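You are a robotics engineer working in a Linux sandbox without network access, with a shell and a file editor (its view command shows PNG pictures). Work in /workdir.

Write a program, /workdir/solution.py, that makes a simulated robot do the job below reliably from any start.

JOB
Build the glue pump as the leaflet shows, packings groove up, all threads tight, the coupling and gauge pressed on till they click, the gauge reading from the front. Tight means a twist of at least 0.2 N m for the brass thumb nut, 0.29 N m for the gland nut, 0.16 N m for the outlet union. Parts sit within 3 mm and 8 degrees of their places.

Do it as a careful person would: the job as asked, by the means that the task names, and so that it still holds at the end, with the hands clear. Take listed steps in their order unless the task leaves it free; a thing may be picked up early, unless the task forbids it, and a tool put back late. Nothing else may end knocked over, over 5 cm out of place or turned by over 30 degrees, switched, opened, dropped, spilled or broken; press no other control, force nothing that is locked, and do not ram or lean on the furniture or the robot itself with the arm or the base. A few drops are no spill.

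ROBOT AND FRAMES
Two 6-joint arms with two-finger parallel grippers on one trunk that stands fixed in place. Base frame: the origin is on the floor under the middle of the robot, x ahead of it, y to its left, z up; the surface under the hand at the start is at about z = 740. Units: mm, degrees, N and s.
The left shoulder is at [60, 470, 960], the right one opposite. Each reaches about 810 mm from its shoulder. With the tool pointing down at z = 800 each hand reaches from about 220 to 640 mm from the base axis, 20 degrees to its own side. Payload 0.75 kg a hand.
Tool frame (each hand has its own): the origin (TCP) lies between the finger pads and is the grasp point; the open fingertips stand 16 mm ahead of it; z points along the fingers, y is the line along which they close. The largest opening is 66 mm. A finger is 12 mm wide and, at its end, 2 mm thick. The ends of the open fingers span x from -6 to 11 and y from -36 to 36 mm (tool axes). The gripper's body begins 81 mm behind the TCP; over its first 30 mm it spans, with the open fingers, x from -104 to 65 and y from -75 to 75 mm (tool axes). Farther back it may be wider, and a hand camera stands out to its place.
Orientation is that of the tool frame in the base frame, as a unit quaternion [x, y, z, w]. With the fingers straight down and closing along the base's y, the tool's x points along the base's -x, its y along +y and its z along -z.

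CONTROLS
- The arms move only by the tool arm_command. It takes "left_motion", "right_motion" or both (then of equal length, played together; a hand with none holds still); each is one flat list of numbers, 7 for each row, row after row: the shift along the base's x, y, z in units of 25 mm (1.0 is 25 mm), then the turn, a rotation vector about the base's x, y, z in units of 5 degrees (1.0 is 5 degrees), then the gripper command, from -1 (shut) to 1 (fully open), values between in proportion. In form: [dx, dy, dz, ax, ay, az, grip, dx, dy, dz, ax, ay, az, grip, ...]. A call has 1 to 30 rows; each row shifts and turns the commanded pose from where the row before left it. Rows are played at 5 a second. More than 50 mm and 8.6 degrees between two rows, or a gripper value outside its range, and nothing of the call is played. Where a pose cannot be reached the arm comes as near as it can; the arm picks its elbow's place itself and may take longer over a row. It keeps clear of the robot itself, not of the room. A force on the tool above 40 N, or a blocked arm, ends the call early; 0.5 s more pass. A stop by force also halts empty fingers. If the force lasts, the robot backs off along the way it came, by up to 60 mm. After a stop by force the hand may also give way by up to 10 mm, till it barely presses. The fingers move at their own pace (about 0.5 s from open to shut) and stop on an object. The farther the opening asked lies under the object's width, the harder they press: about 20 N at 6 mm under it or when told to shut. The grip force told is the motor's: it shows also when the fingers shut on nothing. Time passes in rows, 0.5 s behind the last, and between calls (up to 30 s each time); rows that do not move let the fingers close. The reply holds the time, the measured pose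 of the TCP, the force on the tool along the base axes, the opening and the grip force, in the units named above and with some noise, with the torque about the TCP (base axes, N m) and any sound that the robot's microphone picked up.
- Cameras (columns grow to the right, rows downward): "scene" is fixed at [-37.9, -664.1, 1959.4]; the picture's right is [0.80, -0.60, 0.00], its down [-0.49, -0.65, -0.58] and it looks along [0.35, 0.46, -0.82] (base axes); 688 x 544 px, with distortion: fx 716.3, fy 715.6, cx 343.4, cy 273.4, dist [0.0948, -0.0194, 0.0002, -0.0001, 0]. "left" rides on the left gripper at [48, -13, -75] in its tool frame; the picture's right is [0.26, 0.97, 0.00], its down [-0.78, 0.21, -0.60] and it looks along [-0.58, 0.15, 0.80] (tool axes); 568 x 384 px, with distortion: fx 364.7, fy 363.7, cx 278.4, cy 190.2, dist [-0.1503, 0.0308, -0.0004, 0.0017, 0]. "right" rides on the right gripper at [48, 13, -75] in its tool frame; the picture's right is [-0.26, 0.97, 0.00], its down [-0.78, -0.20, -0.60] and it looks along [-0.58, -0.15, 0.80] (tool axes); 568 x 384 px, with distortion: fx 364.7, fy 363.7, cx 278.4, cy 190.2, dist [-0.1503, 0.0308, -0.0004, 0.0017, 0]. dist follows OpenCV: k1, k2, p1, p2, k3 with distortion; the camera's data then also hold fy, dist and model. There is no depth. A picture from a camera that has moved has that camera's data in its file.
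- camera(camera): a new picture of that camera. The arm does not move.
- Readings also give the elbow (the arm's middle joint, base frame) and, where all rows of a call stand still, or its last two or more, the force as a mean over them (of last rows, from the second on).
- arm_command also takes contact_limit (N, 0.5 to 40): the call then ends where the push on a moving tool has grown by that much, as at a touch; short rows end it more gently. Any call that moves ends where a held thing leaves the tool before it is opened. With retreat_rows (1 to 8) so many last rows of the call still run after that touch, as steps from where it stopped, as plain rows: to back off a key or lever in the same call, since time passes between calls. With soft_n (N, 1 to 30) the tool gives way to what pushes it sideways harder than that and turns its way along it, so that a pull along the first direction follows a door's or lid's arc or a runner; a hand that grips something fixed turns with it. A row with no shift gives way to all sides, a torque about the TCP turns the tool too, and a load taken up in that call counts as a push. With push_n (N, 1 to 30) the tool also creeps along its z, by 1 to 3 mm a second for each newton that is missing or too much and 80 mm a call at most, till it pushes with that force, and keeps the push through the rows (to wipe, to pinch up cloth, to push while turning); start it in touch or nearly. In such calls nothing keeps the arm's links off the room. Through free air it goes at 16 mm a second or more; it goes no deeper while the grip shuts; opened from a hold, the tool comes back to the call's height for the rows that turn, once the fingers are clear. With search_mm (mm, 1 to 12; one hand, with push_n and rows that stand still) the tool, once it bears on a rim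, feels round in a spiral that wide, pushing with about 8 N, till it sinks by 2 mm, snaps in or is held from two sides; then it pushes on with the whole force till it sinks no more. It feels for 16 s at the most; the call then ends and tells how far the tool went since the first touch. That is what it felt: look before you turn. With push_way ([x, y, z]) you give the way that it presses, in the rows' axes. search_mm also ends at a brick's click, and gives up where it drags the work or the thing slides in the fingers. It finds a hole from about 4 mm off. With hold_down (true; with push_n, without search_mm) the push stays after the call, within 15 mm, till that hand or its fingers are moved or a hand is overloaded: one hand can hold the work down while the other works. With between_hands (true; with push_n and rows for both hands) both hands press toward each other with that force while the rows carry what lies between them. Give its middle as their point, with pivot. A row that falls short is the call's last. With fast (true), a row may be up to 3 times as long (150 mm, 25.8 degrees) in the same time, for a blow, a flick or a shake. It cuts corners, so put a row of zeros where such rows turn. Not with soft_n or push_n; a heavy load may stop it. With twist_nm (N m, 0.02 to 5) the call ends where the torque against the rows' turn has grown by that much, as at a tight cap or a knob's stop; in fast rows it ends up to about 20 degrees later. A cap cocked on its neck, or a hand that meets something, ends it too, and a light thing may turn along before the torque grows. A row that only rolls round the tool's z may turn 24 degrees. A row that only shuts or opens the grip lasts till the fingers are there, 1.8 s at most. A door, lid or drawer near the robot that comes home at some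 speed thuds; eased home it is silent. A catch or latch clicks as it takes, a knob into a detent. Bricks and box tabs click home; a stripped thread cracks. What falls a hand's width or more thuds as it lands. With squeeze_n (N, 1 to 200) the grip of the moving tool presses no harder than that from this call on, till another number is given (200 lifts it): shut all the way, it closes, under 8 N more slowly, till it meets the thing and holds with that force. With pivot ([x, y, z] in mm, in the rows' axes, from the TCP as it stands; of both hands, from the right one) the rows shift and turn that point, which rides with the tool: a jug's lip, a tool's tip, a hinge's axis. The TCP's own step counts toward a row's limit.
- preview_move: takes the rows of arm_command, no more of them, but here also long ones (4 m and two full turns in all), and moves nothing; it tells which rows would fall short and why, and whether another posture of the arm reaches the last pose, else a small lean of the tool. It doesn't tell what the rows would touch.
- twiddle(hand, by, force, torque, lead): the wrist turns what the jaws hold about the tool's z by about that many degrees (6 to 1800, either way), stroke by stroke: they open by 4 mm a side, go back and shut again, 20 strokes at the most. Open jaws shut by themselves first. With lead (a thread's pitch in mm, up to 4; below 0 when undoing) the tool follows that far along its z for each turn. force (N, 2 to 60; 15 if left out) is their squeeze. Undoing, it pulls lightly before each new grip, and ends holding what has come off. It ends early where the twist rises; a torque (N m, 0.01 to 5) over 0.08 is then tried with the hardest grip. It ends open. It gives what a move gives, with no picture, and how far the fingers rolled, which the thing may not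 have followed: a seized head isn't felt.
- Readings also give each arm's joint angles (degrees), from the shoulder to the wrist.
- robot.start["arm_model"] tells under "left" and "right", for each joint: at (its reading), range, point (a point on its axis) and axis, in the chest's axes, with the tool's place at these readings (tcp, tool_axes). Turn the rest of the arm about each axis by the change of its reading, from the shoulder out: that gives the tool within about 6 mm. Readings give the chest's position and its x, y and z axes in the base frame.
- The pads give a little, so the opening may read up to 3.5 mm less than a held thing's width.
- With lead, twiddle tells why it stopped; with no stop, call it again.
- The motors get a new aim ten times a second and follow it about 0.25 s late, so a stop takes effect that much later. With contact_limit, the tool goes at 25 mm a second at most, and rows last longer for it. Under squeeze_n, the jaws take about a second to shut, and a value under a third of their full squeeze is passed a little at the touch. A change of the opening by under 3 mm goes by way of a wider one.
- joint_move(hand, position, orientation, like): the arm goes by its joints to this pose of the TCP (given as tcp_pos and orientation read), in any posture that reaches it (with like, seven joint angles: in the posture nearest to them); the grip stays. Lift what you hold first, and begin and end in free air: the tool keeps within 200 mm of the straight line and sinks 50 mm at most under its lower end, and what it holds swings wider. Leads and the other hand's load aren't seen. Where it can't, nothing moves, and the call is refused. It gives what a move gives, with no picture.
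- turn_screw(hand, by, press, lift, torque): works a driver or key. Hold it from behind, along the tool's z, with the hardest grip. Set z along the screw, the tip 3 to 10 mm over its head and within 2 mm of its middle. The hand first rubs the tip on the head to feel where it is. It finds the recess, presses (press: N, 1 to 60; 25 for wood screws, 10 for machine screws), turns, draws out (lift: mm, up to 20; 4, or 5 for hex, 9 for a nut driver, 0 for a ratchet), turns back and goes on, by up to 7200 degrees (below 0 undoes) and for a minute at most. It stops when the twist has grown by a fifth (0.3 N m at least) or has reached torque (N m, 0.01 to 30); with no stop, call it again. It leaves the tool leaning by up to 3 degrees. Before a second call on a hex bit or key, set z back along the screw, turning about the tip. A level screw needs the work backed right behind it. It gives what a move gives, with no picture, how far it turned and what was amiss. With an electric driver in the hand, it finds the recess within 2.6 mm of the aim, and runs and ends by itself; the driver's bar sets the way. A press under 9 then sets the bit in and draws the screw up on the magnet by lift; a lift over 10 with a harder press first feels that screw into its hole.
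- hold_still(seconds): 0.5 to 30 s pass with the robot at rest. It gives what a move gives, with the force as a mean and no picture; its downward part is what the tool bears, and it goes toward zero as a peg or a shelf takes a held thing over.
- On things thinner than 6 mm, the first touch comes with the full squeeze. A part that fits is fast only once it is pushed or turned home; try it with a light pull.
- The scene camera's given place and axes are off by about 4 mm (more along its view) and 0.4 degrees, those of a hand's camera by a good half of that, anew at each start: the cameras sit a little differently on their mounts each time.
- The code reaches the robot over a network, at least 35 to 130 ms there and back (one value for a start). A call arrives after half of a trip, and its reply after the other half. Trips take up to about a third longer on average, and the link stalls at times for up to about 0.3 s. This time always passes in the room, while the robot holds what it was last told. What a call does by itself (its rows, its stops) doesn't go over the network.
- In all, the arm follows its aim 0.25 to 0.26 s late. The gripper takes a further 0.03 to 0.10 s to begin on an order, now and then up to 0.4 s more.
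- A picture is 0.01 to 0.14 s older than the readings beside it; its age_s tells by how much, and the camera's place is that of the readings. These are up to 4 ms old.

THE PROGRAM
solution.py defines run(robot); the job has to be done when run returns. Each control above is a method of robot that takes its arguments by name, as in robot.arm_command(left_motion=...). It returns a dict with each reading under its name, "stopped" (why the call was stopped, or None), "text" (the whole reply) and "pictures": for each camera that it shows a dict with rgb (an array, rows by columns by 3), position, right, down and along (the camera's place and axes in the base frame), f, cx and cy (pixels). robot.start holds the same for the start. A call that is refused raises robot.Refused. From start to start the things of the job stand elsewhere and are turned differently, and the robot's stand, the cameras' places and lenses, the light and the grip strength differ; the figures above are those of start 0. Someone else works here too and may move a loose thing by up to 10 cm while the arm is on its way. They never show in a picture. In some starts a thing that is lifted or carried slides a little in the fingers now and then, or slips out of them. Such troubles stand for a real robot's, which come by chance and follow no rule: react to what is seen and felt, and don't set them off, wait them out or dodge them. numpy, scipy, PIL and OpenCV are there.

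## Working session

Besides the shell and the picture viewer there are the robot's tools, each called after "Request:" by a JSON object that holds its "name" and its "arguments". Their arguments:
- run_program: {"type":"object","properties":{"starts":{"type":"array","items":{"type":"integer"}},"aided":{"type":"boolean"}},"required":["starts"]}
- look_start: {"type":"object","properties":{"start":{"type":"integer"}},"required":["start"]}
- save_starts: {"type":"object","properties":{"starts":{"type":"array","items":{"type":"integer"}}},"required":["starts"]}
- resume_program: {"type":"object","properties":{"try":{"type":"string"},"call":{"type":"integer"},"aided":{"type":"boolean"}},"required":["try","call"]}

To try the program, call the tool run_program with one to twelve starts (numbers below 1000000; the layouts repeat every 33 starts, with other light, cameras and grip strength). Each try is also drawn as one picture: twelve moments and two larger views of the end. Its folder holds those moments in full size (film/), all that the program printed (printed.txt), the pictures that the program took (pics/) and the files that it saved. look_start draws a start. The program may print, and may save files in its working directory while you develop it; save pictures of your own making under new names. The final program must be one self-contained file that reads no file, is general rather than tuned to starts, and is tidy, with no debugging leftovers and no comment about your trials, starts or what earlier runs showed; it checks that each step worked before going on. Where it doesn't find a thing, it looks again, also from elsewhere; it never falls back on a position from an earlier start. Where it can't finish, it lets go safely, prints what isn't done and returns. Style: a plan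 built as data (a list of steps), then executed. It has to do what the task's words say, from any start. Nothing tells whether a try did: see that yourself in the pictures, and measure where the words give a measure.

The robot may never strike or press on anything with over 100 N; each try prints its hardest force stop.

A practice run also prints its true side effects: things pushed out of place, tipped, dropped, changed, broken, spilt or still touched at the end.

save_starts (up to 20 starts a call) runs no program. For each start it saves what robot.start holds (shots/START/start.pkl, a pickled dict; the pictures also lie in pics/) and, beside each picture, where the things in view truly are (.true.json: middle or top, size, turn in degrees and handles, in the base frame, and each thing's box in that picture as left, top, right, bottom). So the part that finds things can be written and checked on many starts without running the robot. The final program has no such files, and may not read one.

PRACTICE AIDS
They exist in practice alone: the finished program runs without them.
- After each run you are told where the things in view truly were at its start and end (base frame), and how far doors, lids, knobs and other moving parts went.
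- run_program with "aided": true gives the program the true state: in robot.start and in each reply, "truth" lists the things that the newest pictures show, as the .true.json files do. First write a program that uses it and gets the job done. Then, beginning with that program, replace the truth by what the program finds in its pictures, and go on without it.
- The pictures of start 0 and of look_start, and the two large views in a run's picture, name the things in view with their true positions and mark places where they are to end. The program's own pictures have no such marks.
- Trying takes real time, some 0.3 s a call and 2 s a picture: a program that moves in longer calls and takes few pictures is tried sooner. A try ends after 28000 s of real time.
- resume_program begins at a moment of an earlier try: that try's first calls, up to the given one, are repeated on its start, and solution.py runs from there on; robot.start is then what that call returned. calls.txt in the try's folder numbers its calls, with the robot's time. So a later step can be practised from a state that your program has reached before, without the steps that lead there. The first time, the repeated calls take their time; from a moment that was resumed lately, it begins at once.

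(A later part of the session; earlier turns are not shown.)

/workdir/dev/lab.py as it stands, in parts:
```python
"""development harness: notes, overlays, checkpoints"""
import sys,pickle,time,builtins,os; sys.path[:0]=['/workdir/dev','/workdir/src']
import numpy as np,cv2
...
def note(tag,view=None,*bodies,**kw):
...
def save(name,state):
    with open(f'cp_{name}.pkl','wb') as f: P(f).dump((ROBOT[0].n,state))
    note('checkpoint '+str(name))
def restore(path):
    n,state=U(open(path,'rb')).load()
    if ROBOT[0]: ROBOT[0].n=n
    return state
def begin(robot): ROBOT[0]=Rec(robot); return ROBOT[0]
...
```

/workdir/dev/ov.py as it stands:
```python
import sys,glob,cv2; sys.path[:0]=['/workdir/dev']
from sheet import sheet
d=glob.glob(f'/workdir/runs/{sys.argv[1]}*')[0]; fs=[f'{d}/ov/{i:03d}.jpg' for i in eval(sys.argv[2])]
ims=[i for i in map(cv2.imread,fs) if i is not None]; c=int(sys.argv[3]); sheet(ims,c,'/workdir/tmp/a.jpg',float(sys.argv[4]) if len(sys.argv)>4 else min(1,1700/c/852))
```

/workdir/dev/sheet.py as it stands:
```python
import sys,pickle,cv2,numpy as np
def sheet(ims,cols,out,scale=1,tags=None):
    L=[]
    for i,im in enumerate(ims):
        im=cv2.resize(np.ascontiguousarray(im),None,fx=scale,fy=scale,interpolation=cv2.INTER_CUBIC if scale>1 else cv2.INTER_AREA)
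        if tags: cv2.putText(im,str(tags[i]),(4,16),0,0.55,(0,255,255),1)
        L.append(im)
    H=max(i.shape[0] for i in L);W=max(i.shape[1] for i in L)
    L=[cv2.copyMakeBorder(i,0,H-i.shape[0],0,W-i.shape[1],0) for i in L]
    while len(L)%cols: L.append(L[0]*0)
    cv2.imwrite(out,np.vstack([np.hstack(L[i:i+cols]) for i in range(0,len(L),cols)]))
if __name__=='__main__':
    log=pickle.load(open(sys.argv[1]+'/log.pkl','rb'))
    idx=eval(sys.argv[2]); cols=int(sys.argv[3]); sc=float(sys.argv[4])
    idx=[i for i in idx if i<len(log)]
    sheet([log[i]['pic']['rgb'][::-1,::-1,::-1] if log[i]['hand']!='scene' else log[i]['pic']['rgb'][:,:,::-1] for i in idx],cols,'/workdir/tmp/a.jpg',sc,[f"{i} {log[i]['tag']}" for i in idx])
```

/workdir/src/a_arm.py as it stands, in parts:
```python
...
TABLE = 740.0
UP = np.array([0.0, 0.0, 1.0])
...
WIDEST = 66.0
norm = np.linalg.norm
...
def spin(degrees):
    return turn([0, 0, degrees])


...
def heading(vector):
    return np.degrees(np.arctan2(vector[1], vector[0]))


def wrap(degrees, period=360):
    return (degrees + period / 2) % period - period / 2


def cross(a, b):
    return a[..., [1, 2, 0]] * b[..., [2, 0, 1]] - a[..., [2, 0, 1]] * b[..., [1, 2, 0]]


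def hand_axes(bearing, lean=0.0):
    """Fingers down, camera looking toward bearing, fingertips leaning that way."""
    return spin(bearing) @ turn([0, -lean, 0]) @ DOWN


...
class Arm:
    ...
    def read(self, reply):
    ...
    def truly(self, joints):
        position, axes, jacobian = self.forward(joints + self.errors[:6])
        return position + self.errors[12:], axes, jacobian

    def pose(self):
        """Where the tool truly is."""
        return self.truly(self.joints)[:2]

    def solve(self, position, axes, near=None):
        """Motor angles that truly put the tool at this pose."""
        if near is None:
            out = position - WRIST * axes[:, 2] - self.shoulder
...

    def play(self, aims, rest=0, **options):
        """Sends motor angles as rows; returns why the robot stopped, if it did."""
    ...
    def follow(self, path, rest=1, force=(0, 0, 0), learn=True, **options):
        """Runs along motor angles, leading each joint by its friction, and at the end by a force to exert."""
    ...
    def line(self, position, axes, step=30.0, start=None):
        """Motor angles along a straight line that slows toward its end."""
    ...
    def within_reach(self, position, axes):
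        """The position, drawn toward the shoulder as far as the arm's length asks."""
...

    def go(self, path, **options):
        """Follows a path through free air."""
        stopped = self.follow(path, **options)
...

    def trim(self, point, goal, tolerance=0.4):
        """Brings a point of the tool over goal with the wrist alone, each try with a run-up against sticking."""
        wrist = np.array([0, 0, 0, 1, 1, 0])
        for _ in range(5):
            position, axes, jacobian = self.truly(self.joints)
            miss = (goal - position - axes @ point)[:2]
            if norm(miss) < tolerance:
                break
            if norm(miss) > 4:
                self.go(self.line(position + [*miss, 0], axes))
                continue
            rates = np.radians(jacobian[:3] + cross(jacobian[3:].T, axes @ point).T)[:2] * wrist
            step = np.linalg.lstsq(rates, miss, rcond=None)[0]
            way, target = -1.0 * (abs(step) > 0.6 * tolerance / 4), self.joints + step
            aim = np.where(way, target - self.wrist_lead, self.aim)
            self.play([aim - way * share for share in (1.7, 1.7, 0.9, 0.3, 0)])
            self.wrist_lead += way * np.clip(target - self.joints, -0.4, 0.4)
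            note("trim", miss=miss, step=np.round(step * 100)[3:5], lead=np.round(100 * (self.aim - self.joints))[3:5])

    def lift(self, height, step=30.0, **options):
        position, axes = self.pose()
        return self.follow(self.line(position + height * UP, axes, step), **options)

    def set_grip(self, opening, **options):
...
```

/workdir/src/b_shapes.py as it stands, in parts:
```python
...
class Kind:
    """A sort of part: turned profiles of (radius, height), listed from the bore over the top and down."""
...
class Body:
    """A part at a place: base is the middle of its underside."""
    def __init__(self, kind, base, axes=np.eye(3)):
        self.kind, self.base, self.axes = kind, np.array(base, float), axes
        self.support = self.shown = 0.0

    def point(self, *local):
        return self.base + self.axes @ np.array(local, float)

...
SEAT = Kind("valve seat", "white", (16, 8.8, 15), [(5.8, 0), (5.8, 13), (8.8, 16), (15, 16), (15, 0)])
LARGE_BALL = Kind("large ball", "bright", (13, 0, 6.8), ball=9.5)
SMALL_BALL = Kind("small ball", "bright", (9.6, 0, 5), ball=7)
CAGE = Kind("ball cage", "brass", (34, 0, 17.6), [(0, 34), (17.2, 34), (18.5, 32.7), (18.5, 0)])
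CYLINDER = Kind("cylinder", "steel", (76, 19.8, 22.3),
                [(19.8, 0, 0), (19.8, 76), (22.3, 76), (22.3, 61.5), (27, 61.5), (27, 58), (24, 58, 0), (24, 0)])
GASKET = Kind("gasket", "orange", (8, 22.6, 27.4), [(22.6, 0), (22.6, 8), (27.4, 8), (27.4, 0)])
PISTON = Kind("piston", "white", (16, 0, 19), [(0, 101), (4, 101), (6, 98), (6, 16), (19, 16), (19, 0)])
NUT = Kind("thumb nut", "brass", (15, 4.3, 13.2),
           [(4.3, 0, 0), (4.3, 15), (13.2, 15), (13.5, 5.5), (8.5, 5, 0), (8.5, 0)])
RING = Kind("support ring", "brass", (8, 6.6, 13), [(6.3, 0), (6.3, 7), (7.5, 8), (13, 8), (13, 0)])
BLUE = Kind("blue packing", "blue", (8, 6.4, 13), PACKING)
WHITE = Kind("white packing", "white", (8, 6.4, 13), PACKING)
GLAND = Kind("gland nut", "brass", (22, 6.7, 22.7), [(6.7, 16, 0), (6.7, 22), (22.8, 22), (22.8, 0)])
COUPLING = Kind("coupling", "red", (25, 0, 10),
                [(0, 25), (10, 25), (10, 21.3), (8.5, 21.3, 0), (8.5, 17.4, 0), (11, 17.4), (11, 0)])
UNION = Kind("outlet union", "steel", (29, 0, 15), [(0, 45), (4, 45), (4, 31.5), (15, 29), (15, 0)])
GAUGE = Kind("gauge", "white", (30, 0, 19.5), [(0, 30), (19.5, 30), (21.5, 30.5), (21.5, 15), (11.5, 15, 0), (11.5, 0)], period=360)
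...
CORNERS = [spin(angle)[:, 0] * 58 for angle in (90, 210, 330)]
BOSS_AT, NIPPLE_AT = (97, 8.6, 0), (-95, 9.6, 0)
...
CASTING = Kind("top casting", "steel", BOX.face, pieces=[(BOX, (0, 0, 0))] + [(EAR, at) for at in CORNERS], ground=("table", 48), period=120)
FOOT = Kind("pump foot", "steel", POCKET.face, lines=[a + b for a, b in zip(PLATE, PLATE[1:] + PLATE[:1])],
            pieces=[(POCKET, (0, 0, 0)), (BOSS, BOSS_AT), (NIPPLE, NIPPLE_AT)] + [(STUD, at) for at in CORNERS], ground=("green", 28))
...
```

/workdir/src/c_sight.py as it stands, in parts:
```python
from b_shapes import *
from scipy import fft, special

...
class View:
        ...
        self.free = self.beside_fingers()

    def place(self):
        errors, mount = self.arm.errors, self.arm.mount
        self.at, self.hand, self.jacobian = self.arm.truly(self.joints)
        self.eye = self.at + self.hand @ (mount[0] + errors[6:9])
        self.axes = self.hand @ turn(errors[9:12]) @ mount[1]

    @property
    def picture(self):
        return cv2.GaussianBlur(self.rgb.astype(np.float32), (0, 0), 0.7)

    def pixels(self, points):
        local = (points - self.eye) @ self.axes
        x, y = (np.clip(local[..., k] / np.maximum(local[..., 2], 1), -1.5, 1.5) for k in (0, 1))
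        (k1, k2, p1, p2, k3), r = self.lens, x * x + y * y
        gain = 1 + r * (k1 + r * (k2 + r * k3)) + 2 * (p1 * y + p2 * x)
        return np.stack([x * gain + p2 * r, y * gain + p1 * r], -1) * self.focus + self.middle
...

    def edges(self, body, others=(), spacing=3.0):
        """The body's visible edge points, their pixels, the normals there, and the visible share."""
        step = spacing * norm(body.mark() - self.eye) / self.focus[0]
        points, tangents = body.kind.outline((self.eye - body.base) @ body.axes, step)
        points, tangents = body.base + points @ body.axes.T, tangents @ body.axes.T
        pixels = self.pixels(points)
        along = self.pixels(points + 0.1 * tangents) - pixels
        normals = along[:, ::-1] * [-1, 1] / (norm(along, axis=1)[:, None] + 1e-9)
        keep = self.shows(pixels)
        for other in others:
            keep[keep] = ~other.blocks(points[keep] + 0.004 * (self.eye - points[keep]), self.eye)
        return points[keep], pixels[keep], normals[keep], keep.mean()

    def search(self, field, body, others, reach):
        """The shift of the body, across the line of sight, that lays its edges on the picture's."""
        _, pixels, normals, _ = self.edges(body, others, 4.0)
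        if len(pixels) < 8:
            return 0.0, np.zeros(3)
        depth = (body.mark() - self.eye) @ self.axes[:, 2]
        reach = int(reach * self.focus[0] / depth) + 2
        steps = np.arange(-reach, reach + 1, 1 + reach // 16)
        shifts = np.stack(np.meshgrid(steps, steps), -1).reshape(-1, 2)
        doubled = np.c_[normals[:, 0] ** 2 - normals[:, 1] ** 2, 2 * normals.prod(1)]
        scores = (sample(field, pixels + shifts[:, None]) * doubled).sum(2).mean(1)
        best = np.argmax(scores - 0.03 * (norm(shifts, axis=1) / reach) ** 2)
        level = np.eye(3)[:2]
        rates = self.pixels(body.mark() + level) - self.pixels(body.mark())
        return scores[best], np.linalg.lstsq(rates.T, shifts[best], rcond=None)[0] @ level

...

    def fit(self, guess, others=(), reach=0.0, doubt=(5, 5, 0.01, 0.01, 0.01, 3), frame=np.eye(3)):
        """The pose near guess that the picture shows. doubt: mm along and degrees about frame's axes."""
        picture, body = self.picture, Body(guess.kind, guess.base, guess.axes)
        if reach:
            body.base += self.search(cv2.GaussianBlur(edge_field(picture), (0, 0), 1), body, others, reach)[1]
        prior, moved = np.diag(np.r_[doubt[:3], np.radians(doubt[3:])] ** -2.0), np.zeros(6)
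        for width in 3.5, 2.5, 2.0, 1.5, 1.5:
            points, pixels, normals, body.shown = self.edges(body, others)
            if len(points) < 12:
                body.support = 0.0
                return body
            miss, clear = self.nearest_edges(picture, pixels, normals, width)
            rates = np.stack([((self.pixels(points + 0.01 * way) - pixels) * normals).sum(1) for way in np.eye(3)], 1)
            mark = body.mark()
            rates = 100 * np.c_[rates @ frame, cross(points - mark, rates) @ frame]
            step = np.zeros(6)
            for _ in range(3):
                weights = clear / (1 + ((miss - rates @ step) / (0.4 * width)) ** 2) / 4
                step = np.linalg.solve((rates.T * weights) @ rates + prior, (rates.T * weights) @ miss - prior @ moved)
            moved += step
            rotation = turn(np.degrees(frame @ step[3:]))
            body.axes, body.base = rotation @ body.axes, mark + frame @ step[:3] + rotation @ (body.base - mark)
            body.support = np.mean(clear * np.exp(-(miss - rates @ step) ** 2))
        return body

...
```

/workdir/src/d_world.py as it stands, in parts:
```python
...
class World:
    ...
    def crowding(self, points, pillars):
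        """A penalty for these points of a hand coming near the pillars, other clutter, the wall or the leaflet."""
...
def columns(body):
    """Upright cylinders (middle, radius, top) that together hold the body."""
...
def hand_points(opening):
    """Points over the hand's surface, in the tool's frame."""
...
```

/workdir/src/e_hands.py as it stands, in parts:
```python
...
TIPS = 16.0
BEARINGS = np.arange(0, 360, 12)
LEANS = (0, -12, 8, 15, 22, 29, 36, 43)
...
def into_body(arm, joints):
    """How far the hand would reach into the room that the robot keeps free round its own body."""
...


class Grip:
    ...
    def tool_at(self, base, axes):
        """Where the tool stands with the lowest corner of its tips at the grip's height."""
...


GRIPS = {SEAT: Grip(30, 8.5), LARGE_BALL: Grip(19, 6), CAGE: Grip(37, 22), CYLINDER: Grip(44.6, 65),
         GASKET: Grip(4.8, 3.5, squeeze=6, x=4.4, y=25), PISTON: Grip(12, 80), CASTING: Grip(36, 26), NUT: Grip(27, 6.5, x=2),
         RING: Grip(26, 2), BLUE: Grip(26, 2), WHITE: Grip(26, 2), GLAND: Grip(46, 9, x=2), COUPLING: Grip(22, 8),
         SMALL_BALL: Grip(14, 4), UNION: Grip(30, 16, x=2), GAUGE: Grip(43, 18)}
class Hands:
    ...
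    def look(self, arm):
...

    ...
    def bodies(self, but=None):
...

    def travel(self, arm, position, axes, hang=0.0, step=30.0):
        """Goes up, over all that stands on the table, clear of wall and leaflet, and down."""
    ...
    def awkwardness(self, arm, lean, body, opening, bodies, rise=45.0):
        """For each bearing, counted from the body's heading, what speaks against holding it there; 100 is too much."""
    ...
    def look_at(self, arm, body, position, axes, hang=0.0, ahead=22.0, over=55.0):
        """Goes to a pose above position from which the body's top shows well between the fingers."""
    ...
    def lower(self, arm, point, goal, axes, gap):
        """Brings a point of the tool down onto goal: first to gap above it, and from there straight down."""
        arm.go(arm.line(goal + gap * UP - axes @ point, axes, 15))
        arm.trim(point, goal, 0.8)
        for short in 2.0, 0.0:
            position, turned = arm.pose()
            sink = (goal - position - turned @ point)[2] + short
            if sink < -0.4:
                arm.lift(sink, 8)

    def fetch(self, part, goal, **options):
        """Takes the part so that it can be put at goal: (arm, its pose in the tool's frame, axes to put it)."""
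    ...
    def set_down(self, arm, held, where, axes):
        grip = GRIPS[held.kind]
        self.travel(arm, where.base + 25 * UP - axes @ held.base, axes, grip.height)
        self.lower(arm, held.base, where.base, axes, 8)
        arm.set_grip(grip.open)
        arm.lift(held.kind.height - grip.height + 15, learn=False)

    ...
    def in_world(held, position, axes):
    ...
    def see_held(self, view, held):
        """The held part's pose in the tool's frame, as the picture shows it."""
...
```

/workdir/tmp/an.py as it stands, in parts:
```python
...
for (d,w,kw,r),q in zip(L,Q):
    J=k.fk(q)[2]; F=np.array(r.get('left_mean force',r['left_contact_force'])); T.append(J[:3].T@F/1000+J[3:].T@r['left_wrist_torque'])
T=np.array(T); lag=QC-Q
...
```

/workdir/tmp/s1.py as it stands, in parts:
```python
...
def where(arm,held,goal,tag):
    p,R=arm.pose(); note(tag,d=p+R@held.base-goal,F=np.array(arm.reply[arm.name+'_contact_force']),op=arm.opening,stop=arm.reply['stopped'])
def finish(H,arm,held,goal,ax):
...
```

View /workdir/tmp/a.jpg

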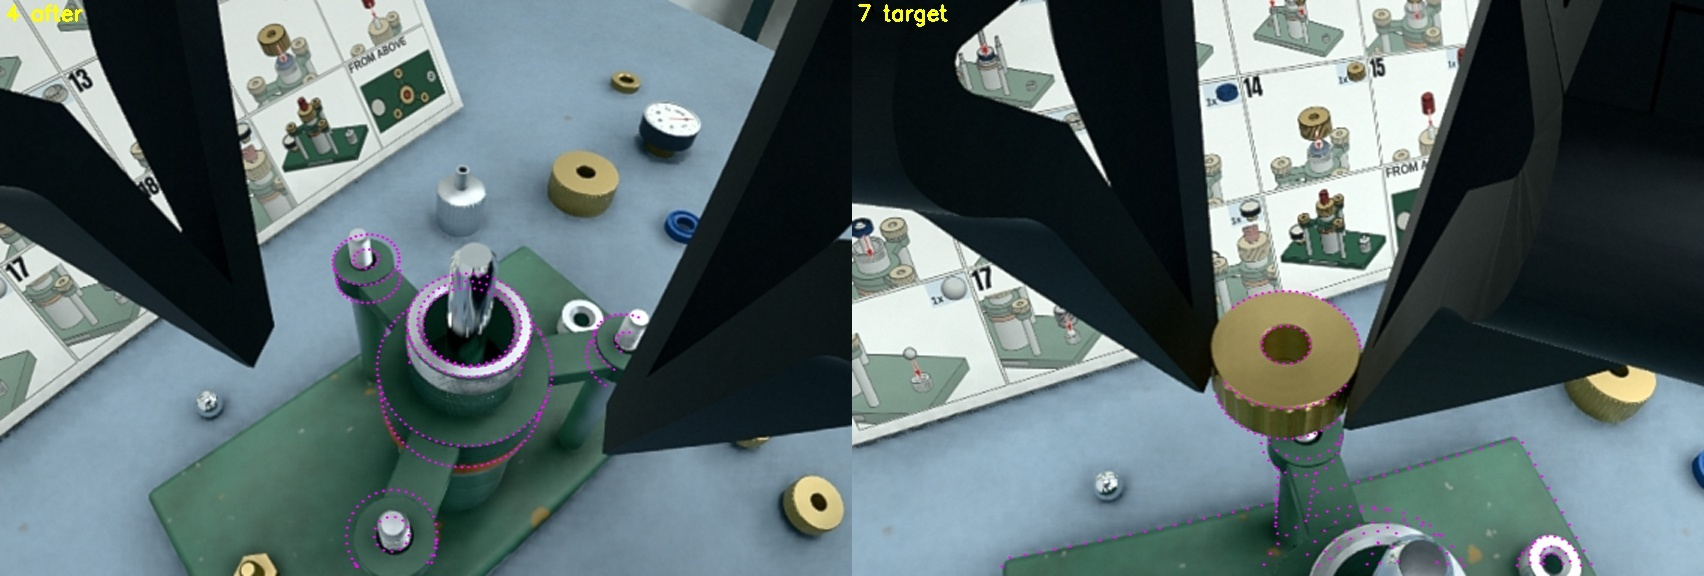

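```bash
cd /workdir && python3 - <<'EOF'
p='src/a_arm.py'; s=open(p).read()
old=s[s.index("    def trim(self"):s.index("    def lift(self")]
new='''    def rates(self, point):
        """Where a point of the tool is, and how it moves for each degree of each joint."""
        position, axes, jacobian = self.truly(self.joints)
        return position + axes @ point, np.radians(jacobian[:3] + cross(jacobian[3:].T, axes @ point).T)

    def trim(self, point, goal, tolerance, arc=False):
        """Brings a point of the tool over goal, or onto the shoulder's arc through it.

        The joints stick and slip, so the wrist takes a run-up and tries till it comes to rest well.
        """
        for _ in range(9):
            at, rates = self.rates(point)
            miss = (goal - at - arc * rates[:, 1] * (goal - at)[2] / rates[2, 1])[:2]
            step = np.linalg.solve(rates[:2, 3:5], miss)
            off = abs(step) * norm(rates[:2, 3:5], axis=0) > tolerance
            if not off.any():
                break
            if norm(miss) > 4:
                position, axes = self.pose()
                self.go(self.line(position + [*miss, 0], axes))
                continue
            way, target = np.r_[0, 0, 0, -1.0 * off, 0], self.joints + np.r_[0, 0, 0, step, 0]
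            aim = np.where(way, target - self.wrist_lead, self.aim)
            self.play([aim - way * share for share in (1.7, 1.7, 0.8, 0.2, 0)])
            self.wrist_lead += 0.5 * way * np.clip(target - self.joints, -0.5, 0.5)
        note("trim", tries=_, miss=miss)

    def sink(self, point, height):
        """Lowers a point of the tool with the shoulder alone, so that the wrist holds still if it meets something."""
        at, rates = self.rates(point)
        angle = np.eye(6)[1] * (height - at[2]) / rates[2, 1]
        return self.follow(np.linspace(self.joints, self.joints + angle, int(abs(height - at[2]) / 2.5) + 2)[1:], learn=False)

    def wiggle(self, width):
        """Lets the wrist circle, widening and narrowing again; width in degrees."""
        centre = self.aim.copy()
        centre[3:5] = self.joints[3:5] + self.strain[3:5]
        shares = np.r_[np.linspace(0.35, 1, 15), np.linspace(0.9, 0, 9)]
        angles = np.arange(len(shares)) * np.pi / 3.5
        return self.play(centre + width * (shares * [np.cos(angles), np.sin(angles)]).T @ np.eye(6)[3:5])

'''
s=s.replace(old,new); open(p,'w').write(s)

p='src/b_shapes.py'; s=open(p).read()
s=s.replace('''        self.support = self.shown = 0.0
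''','''        self.support = self.shown = 0.0
        self.focus = None
''')
open(p,'w').write(s)

p='src/c_sight.py'; s=open(p).read()
s=s.replace("def edges(self, body, others=(), spacing=3.0):","def edges(self, body, others=(), spacing=3.0, near=None):")
s=s.replace('''        points, tangents = body.base + points @ body.axes.T, tangents @ body.axes.T
''','''        points, tangents = body.base + points @ body.axes.T, tangents @ body.axes.T
        if near:
            close = norm(points - near[0], axis=1) < near[1]
            points, tangents = points[close], tangents[close]
        if not len(points):
            return points, points[:, :2], points[:, :2], 0.0
''')
s=s.replace("def search(self, field, body, others, reach):","def search(self, field, body, others, reach, near):").replace("self.edges(body, others, 4.0)","self.edges(body, others, 4.0, near)")
s=s.replace("0.01, 0.01, 3), frame=np.eye(3)):","0.01, 0.01, 3), frame=np.eye(3), near=None):")
s=s.replace("body, others, reach)[1]","body, others, reach, near)[1]").replace("body.shown = self.edges(body, others)","body.shown = self.edges(body, others, near=near)")
s=s.replace('''    @property
    def picture(self):''','''    def imagined(self, joints):
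        """What this camera would take in from another posture."""
        view = copy.copy(self)
        view.joints = joints
        view.place()
        return view

    @property
    def picture(self):''')
s=s.replace("from scipy import fft","import copy\nfrom scipy import fft")
open(p,'w').write(s)
p='src/b_shapes.py'; s=open(p).read(); s=s.replace("        self.focus = None\n",""); open(p,'w').write(s)
EOF
cat > src/f_job.py <<'EOF'
from e_hands import *
from collections import namedtuple


# ------------------------------------------------------------------ the job

# at: the part's place in the foot's frame. entries: the heights of its underside at which it starts onto something.
Step = namedtuple("Step", "kind at entries action value", defaults=[None])

PLAN = [
    Step(SEAT, (0, 0, 20), [26.5], "seat"),
    Step(LARGE_BALL, (0, 0, 30.5), [36], "drop", 32),
    Step(CAGE, (0, 0, 27.5), [49, 36], "seat"),
    Step(CYLINDER, (0, 0, 20), [61.5], "seat"),
    Step(GASKET, (0, 0, 82), [96], "hook"),
    Step(PISTON, (0, 0, 61.5), [96], "seat"),
    Step(CASTING, (0, 0, 90), [162, 115], "seat"),
    *[Step(NUT, (x, y, 107.3), [121], "screw", (114.5, 2.0, 0.2)) for x, y, _ in CORNERS],
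    Step(RING, (0, 0, 104), [162], "drop", 133),
    Step(BLUE, (0, 0, 112), [162], "drop", 133),
    Step(WHITE, (0, 0, 120), [162], "drop", 133),
    Step(BLUE, (0, 0, 128), [162], "drop", 133),
    Step(GLAND, (0, 0, 120), [162], "screw", (128, 2.0, 0.29)),
    Step(COUPLING, (0, 0, 148), [162], "press"),
    Step(SMALL_BALL, (*BOSS_AT[:2], 30), [34], "drop", 32.5),
    Step(UNION, (*BOSS_AT[:2], 21), [44, 34], "screw", (28, 2.0, 0.16)),
    Step(GAUGE, (*NIPPLE_AT[:2], 26), [38], "press"),
]


class Job(Hands):
    """Builds the pump, step by step."""

    @property
    def pump(self):
        return next(part for part in self.world.parts if len(part.kind.lines))

    def place_of(self, step, pump=None):
        pump = pump or self.pump
        return Body(step.kind, pump.point(*step.at), pump.axes)

    def add_to_pump(self, step):
        self.pump.kind = Kind("pump", face=FOOT.face, pieces=[*self.pump.kind.pieces, (step.kind, step.at)], lines=FOOT.lines)

    def aim(self, arm, held, axes, step):
        """Shows the held part and its place to the camera together: (the part in the tool's frame, its place)."""
        goal, grip = self.place_of(step), GRIPS[step.kind]
        entry = np.r_[goal.base[:2], TABLE + step.entries[0]]
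        near = entry, max(32, step.kind.radius + 16)
        pillars = np.array([(*at, radius, top) for body in self.bodies() for at, radius, top in columns(body)])
        view, points, choices = self.look(arm), hand_points(arm.opening), []
        for x in range(-16, 17, 8):
            for y in range(-40, 41, 10):
                position = entry + 26 * UP - axes @ held.base - spin(heading(axes[:, 1]) - 90) @ [-x, y, 0]
                position = arm.within_reach(position, axes)
                joints = arm.solve(position, axes)
                shown = view.imagined(joints).edges(self.pump, [self.in_world(held, position, axes)], 8, near)[0]
                choices.append((len(shown) * (1 - np.hypot(x, y) / 150) - self.world.crowding(position + points @ axes.T, pillars)
                                - max(into_body(arm, joints) + 4, 0) ** 2, position))
        self.travel(arm, max(choices, key=lambda choice: choice[0])[1], axes, grip.height)
        view = self.look(arm)
        held = self.see_held(view, held)
        pump = view.fit(self.pump, [self.in_world(held, view.at, view.hand)], 3, (2, 2, 1, 0.01, 0.01, 0.3), near=near)
        note("aim", view, pump, self.in_world(held, view.at, view.hand), moved=self.place_of(step, pump).base - goal.base)
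        return held, self.place_of(step, pump)

    def enter(self, arm, held, goal, axes, height, depth):
        """Starts the held part onto what stands at that height under it; tells whether it went on."""
        entry = np.r_[goal.base[:2], TABLE + height]
        if arm.rates(held.base)[0][2] > entry[2] + 16 and norm((arm.rates(held.base)[0] - entry)[:2]) > 5:
            arm.go(arm.line(entry + 16 * UP - axes @ held.base, axes, 15), rest=0)
        arm.go(arm.line(entry + 4.5 * UP - axes @ held.base, axes, 10))
        arm.trim(held.base, entry, 0.4, arc=True)
        self.where(arm, held, entry, "hover")
        arm.sink(held.base, entry[2] - depth)
        self.where(arm, held, entry, "sunk")
        for width in 1.1, 1.6:
            if arm.rates(held.base)[0][2] < entry[2] - depth / 2 - 0.5:
                return True
            arm.sink(held.base, entry[2] - depth)
            arm.wiggle(width)
            self.where(arm, held, entry, "wiggled")
        return arm.rates(held.base)[0][2] < entry[2] - depth / 2 - 0.5

    def where(self, arm, held, at, tag):
        note(tag, d=arm.rates(held.base)[0] - at, F=np.array(arm.reply[arm.name + "_contact_force"]), T=arm.reply[arm.name + "_wrist_torque"], op=arm.opening)

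    def bring_down(self, arm, held, goal, axes, step, height):
        for entry in step.entries:
            if entry > height + 5:
                ok = self.enter(arm, held, goal, axes, entry, 6)
        end = np.r_[goal.base[:2], TABLE + height]
        if step.kind.ball:
            self.lower(arm, held.base, end, axes, 10)
        elif arm.rates(held.base)[0][2] > end[2] + 2:
            arm.follow(arm.line(end - axes @ held.base, axes, 5), learn=False)
        self.where(arm, held, end, "down")

    def let_go(self, arm, held):
        grip = GRIPS[held.kind]
        arm.set_grip(grip.width + 9)
        arm.lift(held.kind.height - grip.height + 12, 15, learn=False)
        arm.grip = WIDEST

    def inspect(self, arm, axes, step):
        """Looks at the part on the pump; returns it as seen."""
        goal = self.place_of(step)
        top = Body(PISTON, goal.base + (max(step.entries[0] - step.at[2], step.kind.height) - PISTON.height) * UP)
        view = self.look_at(arm, top, goal.base - axes @ [0, 0, TIPS], axes, over=35, ahead=14)
        pump = view.fit(self.pump, [goal], 3, (2, 2, 1, 0.01, 0.01, 1))
        note("pump", view, pump, goal, moved=pump.base - self.pump.base)
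        goal = self.place_of(step, pump)
        fits = [view.fit(Body(step.kind, goal.base + rise * UP, goal.axes), [pump], doubt=(0.7, 0.7, 3, 2, 2, 2)) for rise in range(0, 16, 3)]
        seen = max(fits, key=lambda fit: fit.support)
        note("inspect", view, seen, pump, d=seen.base - goal.base, all=[(round(f.support, 2), round(f.base[2] - goal.base[2], 1)) for f in fits], truth=self.truth(goal))
        return seen

    def truth(self, goal):
        return [(t['name'][:9], t['centre'], t['tilt'], t['yaw']) for t in getattr(self.robot, 'truth', []) if norm(np.array(t['centre'][:2]) - goal.base[:2]) < 16 and t['name'] != 'pump foot'][-4:]

    def strokes(self, part):
        """The arm, lean and bearings, from first to last, that allow the widest stroke round the part."""
        grip, choices = GRIPS[part.kind], []
        for arm in self.arms:
            for lean in LEANS:
                costs = self.awkwardness(arm, lean, Body(part.kind, part.base), grip.width + 10, self.bodies(), 25)
                for first in range(len(BEARINGS)):
                    run = np.roll(costs, -first)
                    for count in range(2, 16):
                        choices.append((run[:count + 1].max() + 250 / count + abs(lean) + 8 * (arm in self.parked),
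                                        arm, lean, BEARINGS[first] + 12 * count, BEARINGS[first]))
        best = min(choices, key=lambda choice: choice[0])
        note("strokes", cost=best[0], arm=best[1].name, lean=best[2], first=best[3], last=best[4])
        return best[1:]

    def tighten(self, part, step, count=8):
        grip, (_, pitch, torque) = GRIPS[part.kind], step.value
        arm, lean, first, last = self.strokes(part)
        base, bearings = part.base.copy(), np.linspace(first, last, int((first - last) / 7.5) + 2)

        def circle(bearings, descent):
            path = [arm.joints]
            for bearing in bearings:
                axes = hand_axes(bearing, lean)
                path.append(arm.solve(grip.tool_at(base, axes) - UP * descent * (bearings[0] - bearing) / 360, axes, path[-1]))
            return path[1:]

        axes = hand_axes(first, lean)
        arm.grip = grip.open
        self.travel(arm, grip.tool_at(base, axes) + (step.entries[0] - step.at[2] + 20) * UP, axes)
        self.lower(arm, np.zeros(3), grip.tool_at(base, axes), axes, part.kind.height - grip.height + 7)
        for _ in range(count):
            arm.set_grip(0, squeeze_n=200)
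            stopped = arm.follow(circle(bearings, pitch), learn=False, twist_nm=torque * 1.5)
            reached = heading(arm.pose()[1][:, 1]) - 90
            note("stroke", stopped=stopped, turned=wrap(first - reached - 90) + 90, T=arm.reply[arm.name + "_wrist_torque"], F=arm.reply[arm.name + "_contact_force"], lead=arm.aim - arm.joints, op=arm.opening, d=arm.pose()[0] - grip.tool_at(base, arm.pose()[1]))
            note("strokepic", self.look(arm), truth=self.truth(part))
            arm.set_grip(grip.width + 10)
            base -= UP * pitch * (wrap(first - reached - 90) + 90) / 360
            arm.follow(circle([b for b in bearings[::-1] if wrap(b - reached - 90) + 90 > 0] or [first], 0), learn=False)
            if stopped:
                break
        return arm, axes
EOF
cat > dev/x.py <<'EOF'
import lab; from f_job import *
def load(path):
    H=lab.restore(path)
    if isinstance(H,tuple): H[0].__class__=Job
    else: H.__class__=Job
    return H
def nearest(H,step): return min((p for p in H.world.parts if p.kind is step.kind),key=lambda p:norm(p.base-H.pump.base))
def put(H,step,height):
    arm,held,ax=H.fetch(nearest(H,step),H.place_of(step)); arm.lift(30)
    held,goal=H.aim(arm,held,ax,step)
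    if step.kind.period: ax=spin(wrap(heading(goal.axes[:,0])-heading((ax@held.axes)[:,0]),step.kind.period))@ax
    H.bring_down(arm,held,goal,ax,step,height); return arm,held,goal,ax
EOF
sed -i 's/self.lower(arm, held.base, where.base, axes, 8)/self.lower(arm, held.base, where.base, axes, 8)/; s/arm.trim(point, goal, 0.8)/arm.trim(point, goal, 0.9)/' src/e_hands.py
cat > solution.py <<'EOF'
import sys; sys.path[:0]=['/workdir/dev','/workdir/src']
from x import *
def run(robot):
    robot=lab.begin(robot); H=load('/workdir/runs/021_start19/cp_casting.pkl')
    H.pump.kind=Kind('pump',face=FOOT.face,pieces=[*FOOT.pieces]+[(s.kind,s.at) for s in PLAN[:7]],lines=FOOT.lines)
    for i in (7,):
        step=PLAN[i]; arm,held,goal,ax=put(H,step,step.value[0]); H.let_go(arm,held); seen=H.inspect(arm,ax,step); lab.save(f'on{i}',(H,seen))
        arm,ax=H.tighten(seen,step,10); H.let_go(arm,held); H.inspect(arm,ax,step); H.add_to_pump(step); lab.save(f's{i}',H)
EOF
cat > tmp/off.py <<'EOF'
import sys; sys.path[:0]=['/workdir/dev','/workdir/src']
from x import *
import time,os; os.chdir('/workdir/tmp')
H=load('/workdir/runs/021_start19/cp_casting.pkl')
H.pump.kind=Kind('pump',face=FOOT.face,pieces=[*FOOT.pieces]+[(s.kind,s.at) for s in PLAN[:7]],lines=FOOT.lines)
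for i in (7,8,9,14,17):
    t=time.time(); print(H.strokes(H.place_of(PLAN[i]))[1:],time.time()-t)
EOF
python3 tmp/off.py; tail -5 tmp/notes.txt
```

```text
(0, np.int64(336), np.int64(168)) 0.2826807498931885
(0, np.int64(372), np.int64(192)) 0.2917759418487549
(0, np.int64(372), np.int64(192)) 0.3749275207519531
(0, np.int64(396), np.int64(216)) 0.3273792266845703
(0, np.int64(336), np.int64(276)) 0.5041236877441406
 strokes  cost=23.05 arm=left lean=0 first=336 last=168
 strokes  cost=19.62 arm=left lean=0 first=372 last=192
 strokes  cost=19.82 arm=left lean=0 first=372 last=192
 strokes  cost=18.62 arm=left lean=0 first=396 last=216
 strokes  cost=95.64 arm=left lean=0 first=336 last=276
```

Request:
{"name": "resume_program", "arguments": {"try": "021_start19", "call": 235, "aided": true}}

```text
start 19: the program ran to its end; ended at 465 s after 69 calls; force stops 0; side effects: none; picture: runs/023_start19/film.png
truly, at the start (base frame, mm): pump foot middle [397.0, 100.0, 800.0], turned -91.0 degrees; ceramic valve seat middle [217.0, 198.0, 748.0], turned -48.0 degrees; large steel ball middle [413.0, 657.0, 749.0], turned -103.0 degrees; brass ball cage middle [277.0, 220.0, 757.0], turned 3.0 degrees; pump cylinder middle [348.0, 336.0, 778.0], turned -75.0 degrees; orange gasket middle [452.0, 314.0, 744.0], turned 13.0 degrees; pump piston middle [291.0, 506.0, 790.0], turned 47.0 degrees; top casting middle [507.0, 471.0, 761.0], turned 124.0 degrees; support ring middle [539.0, -250.0, 744.0], turned -77.0 degrees; blue packing middle [403.0, -132.0, 744.0], turned -72.0 degrees; white packing middle [277.0, -245.0, 744.0], turned -116.0 degrees; blue packing middle [341.0, -83.0, 744.0], turned -111.0 degrees; small steel ball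 middle [490.0, 175.0, 747.0], turned 104.0 degrees; brass thumb nut middle [247.0, -18.0, 747.0], turned -84.0 degrees; brass thumb nut middle [241.0, -141.0, 747.0], turned 16.0 degrees; brass thumb nut middle [297.0, -32.0, 747.0], turned 164.0 degrees
truly, at the end (base frame, mm): pump foot middle [396.0, 107.0, 800.0], turned -89.0 degrees; pump cylinder middle [383.0, 107.0, 798.0], turned -89.0 degrees; orange gasket middle [383.0, 108.0, 826.0], turned -7.0 degrees; pump piston middle [382.0, 108.0, 852.0], turned -5.0 degrees; top casting middle [375.0, 120.0, 851.0], turned 31.0 degrees; support ring middle [539.0, -250.0, 744.0], turned -77.0 degrees; blue packing middle [403.0, -132.0, 744.0], turned -72.0 degrees; white packing middle [277.0, -245.0, 744.0], turned -116.0 degrees; blue packing middle [341.0, -83.0, 744.0], turned -111.0 degrees; small steel ball middle [490.0, 175.0, 747.0], turned 104.0 degrees; brass thumb nut middle [247.0, -18.0, 747.0], turned -84.0 degrees; brass thumb nut middle [241.0, -141.0, 747.0], turned 16.0 degrees; brass thumb nut middle [441.0, 108.0, 860.0], turned -79.0 degrees; gland nut middle [472.0, -102.0, 751.0], turned -66.0 degrees; red rod coupling middle [208.0, -257.0, 753.0], turned -64.0 degrees; outlet union middle [508.0, -18.0, 762.0], turned -104.0 degrees
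```

```bash
cd /workdir; cat runs/023_start19/notes.txt | sed 's/np.float64//g; s/np.int64//g'; grep -v "camera" runs/023_start19/replies.txt | grep -i "stop\|sound\|click\|crack" | cut -c1-300; python3 dev/ov.py 023 "range(1,21)" 4
```

```text
235 plan  kind=thumb nut arm=left lean=8 cost=((10.622953080306878), (288), (60)) relay=None least=-14.38
239 pick [thumb nut [293.5 -29.1 740.0] s0.85 v1.00] moved=[ 0.4  1.1 -0.0] yaw=-0.00 #1
242 trim  tries=2 miss=[ 0.4 -0.4]
245 grip  opening=26.00 force=20.80 miss=[-1.5  0.7 -0.3]
251 held [thumb nut [438.7 102.4 881.8] s0.76 v0.75] moved=[-0.2  0.5  1.1] tilt=[ 0.0 -1.1 -0.0] #2
251 aim [pump [380.7 103.2 739.9] s0.28 v0.83] [thumb nut [438.7 102.4 881.8] s0.00 v0.00] moved=[ 0.3  0.6 -0.1] #3
256 trim  tries=4 miss=[0.3 0.0]
256 hover  d=[-0.2 -0.1  0.5] F=[-4.5  3.8  2.7] T=[0.14, 0.31, 0.1] op=26.00
257 sunk  d=[ 2.4 -0.6 -0.5] F=[ 4.6 -5.1 10.6] T=[0.22, 0.35, 0.04] op=26.00
259 wiggled  d=[ 0.0  0.3 -7.1] F=[-3.9  3.7  4.8] T=[-0.08, -0.3, 0.01] op=25.80
259 down  d=[ 0.0  0.3 -0.6] F=[-3.9  3.7  4.8] T=[-0.08, -0.3, 0.01] op=25.80
265 pump [pump [382.5 102.8 739.2] s0.38 v0.36] [thumb nut [438.4 101.5 847.3] s0.00 v0.00] moved=[ 2.1  0.2 -0.8] #4
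265 inspect [thumb nut [440.1 101.8 851.9] s0.54 v1.00] [pump [382.5 102.8 739.2] s0.38 v0.36] d=[-0.4  0.2  5.4] all=[((0.42), (3.7)), ((0.52), (5.2)), ((0.54), (5.4)), ((0.18), (9.1)), ((0.24), (13.4)), ((0.31), (14.0))] truth=[('brass thu', [442.0, 99.0, 862.0], 0, -158.0)] #5
265 checkpoint on7  
265 strokes  cost=22.55 arm=left lean=0 first=336 last=168
277 trim  tries=8 miss=[-0.7 -0.4]
280 stroke  stopped=None turned=168.01 T=[-0.24, -0.21, 0.09] F=[-4.7, 1.5, -11.9] lead=[-0.1 -2.8  2.0 -0.7 -3.3 -0.1] op=25.50 d=[-2.8  0.6  1.5]
281 strokepic  truth=[('brass thu', [442.0, 99.0, 861.0], 0, 34.0)] #6
285 stroke  stopped=None turned=168.19 T=[-0.33, -0.31, 0.07] F=[-16.0, 12.6, -22.3] lead=[-0.3 -3.5  1.9 -0.9 -3.4 -0.1] op=23.80 d=[-6.5  0.5 -6.2]
286 strokepic  truth=[('brass thu', [438.0, 99.0, 864.0], 2, -141.0)] #7
290 stroke  stopped=None turned=168.57 T=[-0.01, -0.52, 0.04] F=[-24.4, 20.4, -22.1] lead=[-0.5 -3.4  1.8 -0.7 -3.6  0.1] op=24.30 d=[-7.4  0.6 -4.9]
291 strokepic  truth=[('brass thu', [437.0, 99.0, 864.0], 2, 46.0)] #8
295 stroke  stopped=stopped in row 15 (left hand): the held thing left the tool; the commanded pose is now the measured one turned=85.19 T=[0.25, 0.2, -0.05] F=[10.9, -11.5, 2.9] lead=[ 0.0 -0.4 -0.4  0.0  0.0  0.0] op=0.00 d=[-11.3 -12.8  -2.5]
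296 strokepic  truth=[('brass thu', [441.0, 108.0, 860.0], 0, -80.0)] #9
304 pump [pump [380.6 106.1 739.9] s0.16 v0.26] [thumb nut [438.4 101.5 847.3] s0.00 v0.00] moved=[ 0.2  3.5 -0.1] #10
304 inspect [thumb nut [438.6 105.5 847.3] s0.11 v1.00] [pump [380.6 106.1 739.9] s0.16 v0.26] d=[0.0 0.2 0.1] all=[((0.11), (0.1)), ((0.08), (2.1)), ((0.06), (6.1)), ((0.1), (10.1)), ((0.1), (11.8)), ((0.07), (14.7))] truth=[('brass thu', [441.0, 108.0, 860.0], 0, -79.0)] #11
304 checkpoint s7  
295 arm_command {'twist_nm': 0.30000000000000004} t=452.8 left joints allow a turn about the tool's z of: [110.0, -240.0] | stopped in row 15 (left hand): the held thing left the tool; the commanded pose is now the measured one[ WARN:0@0.060] global loadsave.cpp:275 findDecoder imread_('/workdir/runs/023_start19/ov/012.jpg'): can't open/read file: check file path/integrity
[ WARN:0@0.060] global loadsave.cpp:275 findDecoder imread_('/workdir/runs/023_start19/ov/013.jpg'): can't open/read file: check file path/integrity
[ WARN:0@0.060] global loadsave.cpp:275 findDecoder imread_('/workdir/runs/023_start19/ov/014.jpg'): can't open/read file: check file path/integrity
[ WARN:0@0.060] global loadsave.cpp:275 findDecoder imread_('/workdir/runs/023_start19/ov/015.jpg'): can't open/read file: check file path/integrity
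[ WARN:0@0.060] global loadsave.cpp:275 findDecoder imread_('/workdir/runs/023_start19/ov/016.jpg'): can't open/read file: check file path/integrity
[ WARN:0@0.060] global loadsave.cpp:275 findDecoder imread_('/workdir/runs/023_start19/ov/017.jpg'): can't open/read file: check file path/integrity
[ WARN:0@0.060] global loadsave.cpp:275 findDecoder imread_('/workdir/runs/023_start19/ov/018.jpg'): can't open/read file: check file path/integrity
[ WARN:0@0.060] global loadsave.cpp:275 findDecoder imread_('/workdir/runs/023_start19/ov/019.jpg'): can't open/read file: check file path/integrity
[ WARN:0@0.060] global loadsave.cpp:275 findDecoder imread_('/workdir/runs/023_start19/ov/020.jpg'): can't open/read file: check file path/integrity
```

```bash
cd /workdir && awk '$1>=252 && $1<=296' runs/023_start19/follow.txt | sed 's/ play=[^ ]*//' ; awk '$1>=266 && $1<=296' runs/023_start19/replies.txt | cut -c1-200
```

```text
252 l n3 want=-0.07,0.60,2.20,0.36,-3.34,-0.23 daim=-0.02,0.82,2.15,0.16,-3.24,-0.08 got=-0.00,0.81,2.14,-0.00,-3.15,-0.00 lead=-0.34,0.92,0.06,0.46,-0.42,-0.40 q=45.71,33.56,74.44,-2.90,62.93,14.60
257 l n3 want=0.00,0.71,0.00,0.00,0.00,0.00 daim=0.00,0.97,0.00,0.00,0.00,0.00 got=-0.01,0.09,0.12,-0.40,-0.78,0.10 lead=-0.11,1.66,-0.28,-0.07,0.10,-0.00 q=45.49,33.79,74.78,-2.50,61.59,14.20
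258 l n3 want=0.00,0.59,0.00,0.00,0.00,0.00 daim=0.00,-0.03,0.00,0.00,0.00,0.00 got=-0.00,0.00,0.03,0.00,-0.08,0.00 lead=-0.11,1.63,-0.31,-0.07,0.18,-0.00 q=45.49,33.79,74.81,-2.50,61.51,14.20
261 l n3 want=-0.00,-1.30,-1.82,0.05,3.12,-0.12 daim=-0.00,-4.10,-2.27,0.43,3.66,-0.39 got=0.04,-1.54,-1.97,0.08,3.44,-0.10 lead=-0.21,-1.60,-0.67,0.23,-0.02,-0.29 q=45.59,32.92,72.90,-2.30,65.19,14.10
262 l n3 want=-0.00,-1.94,-4.95,0.08,6.89,-0.24 daim=-0.00,-2.26,-5.18,0.18,7.30,-0.24 got=0.00,-2.17,-5.15,0.30,7.14,-0.30 lead=-0.21,-1.69,-0.70,0.11,0.14,-0.23 q=45.59,30.76,67.75,-2.00,72.33,13.80
263 l n5 want=0.77,-4.96,8.82,-0.55,-4.09,1.09 daim=1.39,-5.00,9.23,-0.95,-4.28,1.71 got=1.01,-4.90,8.10,-0.70,-3.60,1.40 lead=0.16,-1.79,0.43,-0.14,-0.55,0.08 q=46.60,25.85,75.84,-2.70,68.73,15.20
264 l n3 want=-0.25,2.13,5.13,0.04,-7.07,-0.03 daim=-0.64,4.90,4.88,0.04,-6.90,-0.03 got=-0.30,2.19,5.42,-0.10,-7.28,0.00 lead=-0.18,0.92,-0.11,-0.01,-0.17,0.04 q=46.30,28.05,81.26,-2.80,61.45,15.20
266 l n3 want=-0.00,-2.31,-4.60,0.12,6.90,-0.30 daim=-0.00,-4.95,-5.54,0.39,7.57,-0.62 got=-0.01,-2.24,-5.12,0.30,7.49,-0.50 lead=-0.17,-1.80,-0.52,0.09,-0.10,-0.08 q=46.29,25.81,76.14,-2.50,68.95,14.70
267 l n7 want=-1.63,12.46,-21.13,2.11,16.11,4.97 daim=-1.71,15.51,-21.38,2.18,16.37,5.23 got=-1.70,12.80,-21.17,2.10,16.12,5.00 lead=-0.17,0.91,-0.73,0.17,0.15,0.15 q=44.59,38.60,54.97,-0.40,85.07,19.70
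268 l n3 want=0.07,0.63,5.11,0.01,-6.05,-0.03 daim=0.45,0.66,5.85,0.01,-6.43,-0.03 got=0.11,0.51,5.29,0.00,-6.22,0.20 lead=0.17,1.06,-0.17,0.17,-0.06,-0.08 q=44.70,39.11,60.26,-0.40,78.86,19.90
269 l n3 want=-0.04,0.93,1.89,0.00,-2.71,-0.23 daim=-0.04,0.79,2.05,0.00,-2.83,-0.17 got=0.17,0.65,2.31,-0.11,-2.96,0.10 lead=-0.04,1.21,-0.43,0.28,0.08,-0.34 q=44.87,39.76,62.57,-0.51,75.89,20.00
278 l n1 want=0.00,0.43,0.74,-0.00,-1.17,0.02 daim=0.00,0.84,1.21,-0.00,-1.16,0.02 got=-0.02,0.54,0.92,0.09,-1.31,0.00 lead=-0.05,0.94,-0.33,-0.01,0.05,0.08 q=44.88,40.87,63.68,-1.21,73.85,19.60
280 l n24 want=-0.16,-0.79,1.62,0.75,-0.90,-167.82 daim=-0.15,-3.52,1.72,0.61,-1.09,-168.05 got=-0.21,0.15,-0.59,1.30,2.29,-168.00 lead=-0.13,-2.75,1.99,-0.71,-3.25,-0.08 q=44.81,41.03,63.08,0.10,76.06,-148.30
283 l n24 want=-0.14,-0.07,1.67,-0.20,-3.31,167.97 daim=-0.20,3.68,-1.55,0.38,0.90,168.30 got=-0.24,0.93,2.19,-0.28,-3.62,168.00 lead=-0.08,0.02,-0.73,0.25,0.37,0.23 q=44.56,41.94,64.26,-0.48,73.35,19.70
285 l n24 want=0.09,-1.79,1.10,-0.26,-0.52,-167.92 daim=0.20,-3.62,1.63,-0.38,-1.04,-168.30 got=0.25,-0.09,-1.00,0.48,2.84,-168.10 lead=-0.33,-3.52,1.88,-0.91,-3.42,-0.08 q=45.02,41.86,63.27,0.31,76.09,-148.30
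288 l n24 want=-0.13,-0.79,1.18,-0.39,-2.94,168.17 daim=-0.20,3.68,-1.54,0.38,0.90,168.30 got=-0.25,0.08,1.72,-0.38,-3.12,168.20 lead=-0.06,0.15,-0.75,0.15,0.24,0.23 q=44.54,41.87,64.35,-0.39,73.33,19.70
290 l n24 want=0.16,-1.63,1.04,-0.34,-0.49,-167.82 daim=0.20,-3.62,1.62,-0.38,-1.04,-168.30 got=0.45,-0.08,-1.02,0.22,3.07,-168.20 lead=-0.47,-3.36,1.85,-0.73,-3.62,0.12 q=45.15,41.76,63.39,0.12,76.16,-148.50
293 l n24 want=-0.18,-0.66,1.49,-0.21,-3.33,168.47 daim=-0.20,3.67,-1.54,0.38,0.90,168.30 got=-0.29,0.30,2.08,-0.30,-3.70,168.40 lead=-0.06,0.06,-0.81,0.25,0.43,0.33 q=44.55,42.01,64.50,-0.48,73.01,19.60
295 l n24 want=0.11,-1.75,0.77,-0.36,-0.30,-167.92 daim=1.37,-1.06,-0.36,2.15,-0.00,-84.83 got=1.10,-0.60,-1.03,2.00,0.67,-84.70 lead=0.00,-0.40,-0.40,0.00,0.00,0.00 q=45.85,41.42,63.73,1.92,73.43,-64.90
266 arm_command {} t=387.1 left joints allow a turn about the tool's z of: [190.0, -160.0]
267 arm_command {} t=389.1 left joints allow a turn about the tool's z of: [190.0, -150.0]
268 arm_command {} t=390.8 left joints allow a turn about the tool's z of: [190.0, -150.0]
269 arm_command {} t=392.2 left joints allow a turn about the tool's z of: [190.0, -150.0]
270 arm_command {} t=393.8 left joints allow a turn about the tool's z of: [190.0, -150.0]
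271 arm_command {} t=395.4 left joints allow a turn about the tool's z of: [190.0, -150.0]
272 arm_command {} t=396.9 left joints allow a turn about the tool's z of: [190.0, -150.0]
273 arm_command {} t=398.5 left joints allow a turn about the tool's z of: [190.0, -150.0]
274 arm_command {} t=400.1 left joints allow a turn about the tool's z of: [190.0, -150.0]
275 arm_command {} t=401.6 left joints allow a turn about the tool's z of: [190.0, -150.0]
276 arm_command {} t=403.2 left joints allow a turn about the tool's z of: [190.0, -150.0]
277 arm_command {} t=404.8 left joints allow a turn about the tool's z of: [190.0, -150.0]
278 arm_command {} t=405.8 left joints allow a turn about the tool's z of: [190.0, -150.0]
279 arm_command {'squeeze_n': 200} t=406.8 left joints allow a turn about the tool's z of: [190.0, -150.0]
280 arm_command {'twist_nm': 0.30000000000000004} t=414.0 left joints allow a turn about the tool's z of: [20.0, -320.0]
281 camera {'camera': 'left'} t=None 
282 arm_command {} t=415.0 left joints allow a turn about the tool's z of: [20.0, -320.0]
283 arm_command {} t=420.6 left joints allow a turn about the tool's z of: [190.0, -150.0]
284 arm_command {'squeeze_n': 200} t=421.6 left joints allow a turn about the tool's z of: [190.0, -150.0]
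285 arm_command {'twist_nm': 0.30000000000000004} t=427.6 left joints allow a turn about the tool's z of: [20.0, -320.0]
286 camera {'camera': 'left'} t=None 
287 arm_command {} t=428.7 left joints allow a turn about the tool's z of: [20.0, -320.0]
288 arm_command {} t=434.3 left joints allow a turn about the tool's z of: [190.0, -150.0]
289 arm_command {'squeeze_n': 200} t=435.2 left joints allow a turn about the tool's z of: [190.0, -150.0]
290 arm_command {'twist_nm': 0.30000000000000004} t=440.9 left joints allow a turn about the tool's z of: [20.0, -320.0]
291 camera {'camera': 'left'} t=None 
292 arm_command {} t=441.9 left joints allow a turn about the tool's z of: [20.0, -320.0]
293 arm_command {} t=447.6 left joints allow a turn about the tool's z of: [190.0, -150.0]
294 arm_command {'squeeze_n': 200} t=448.5 left joints allow a turn about the tool's z of: [190.0, -150.0]
295 arm_command {'twist_nm': 0.30000000000000004} t=452.8 left joints allow a turn about the tool's z of: [110.0, -240.0] | stopped in row 15 (left hand): the held thing left the tool; the commanded p
296 camera {'camera': 'left'} t=None 
```

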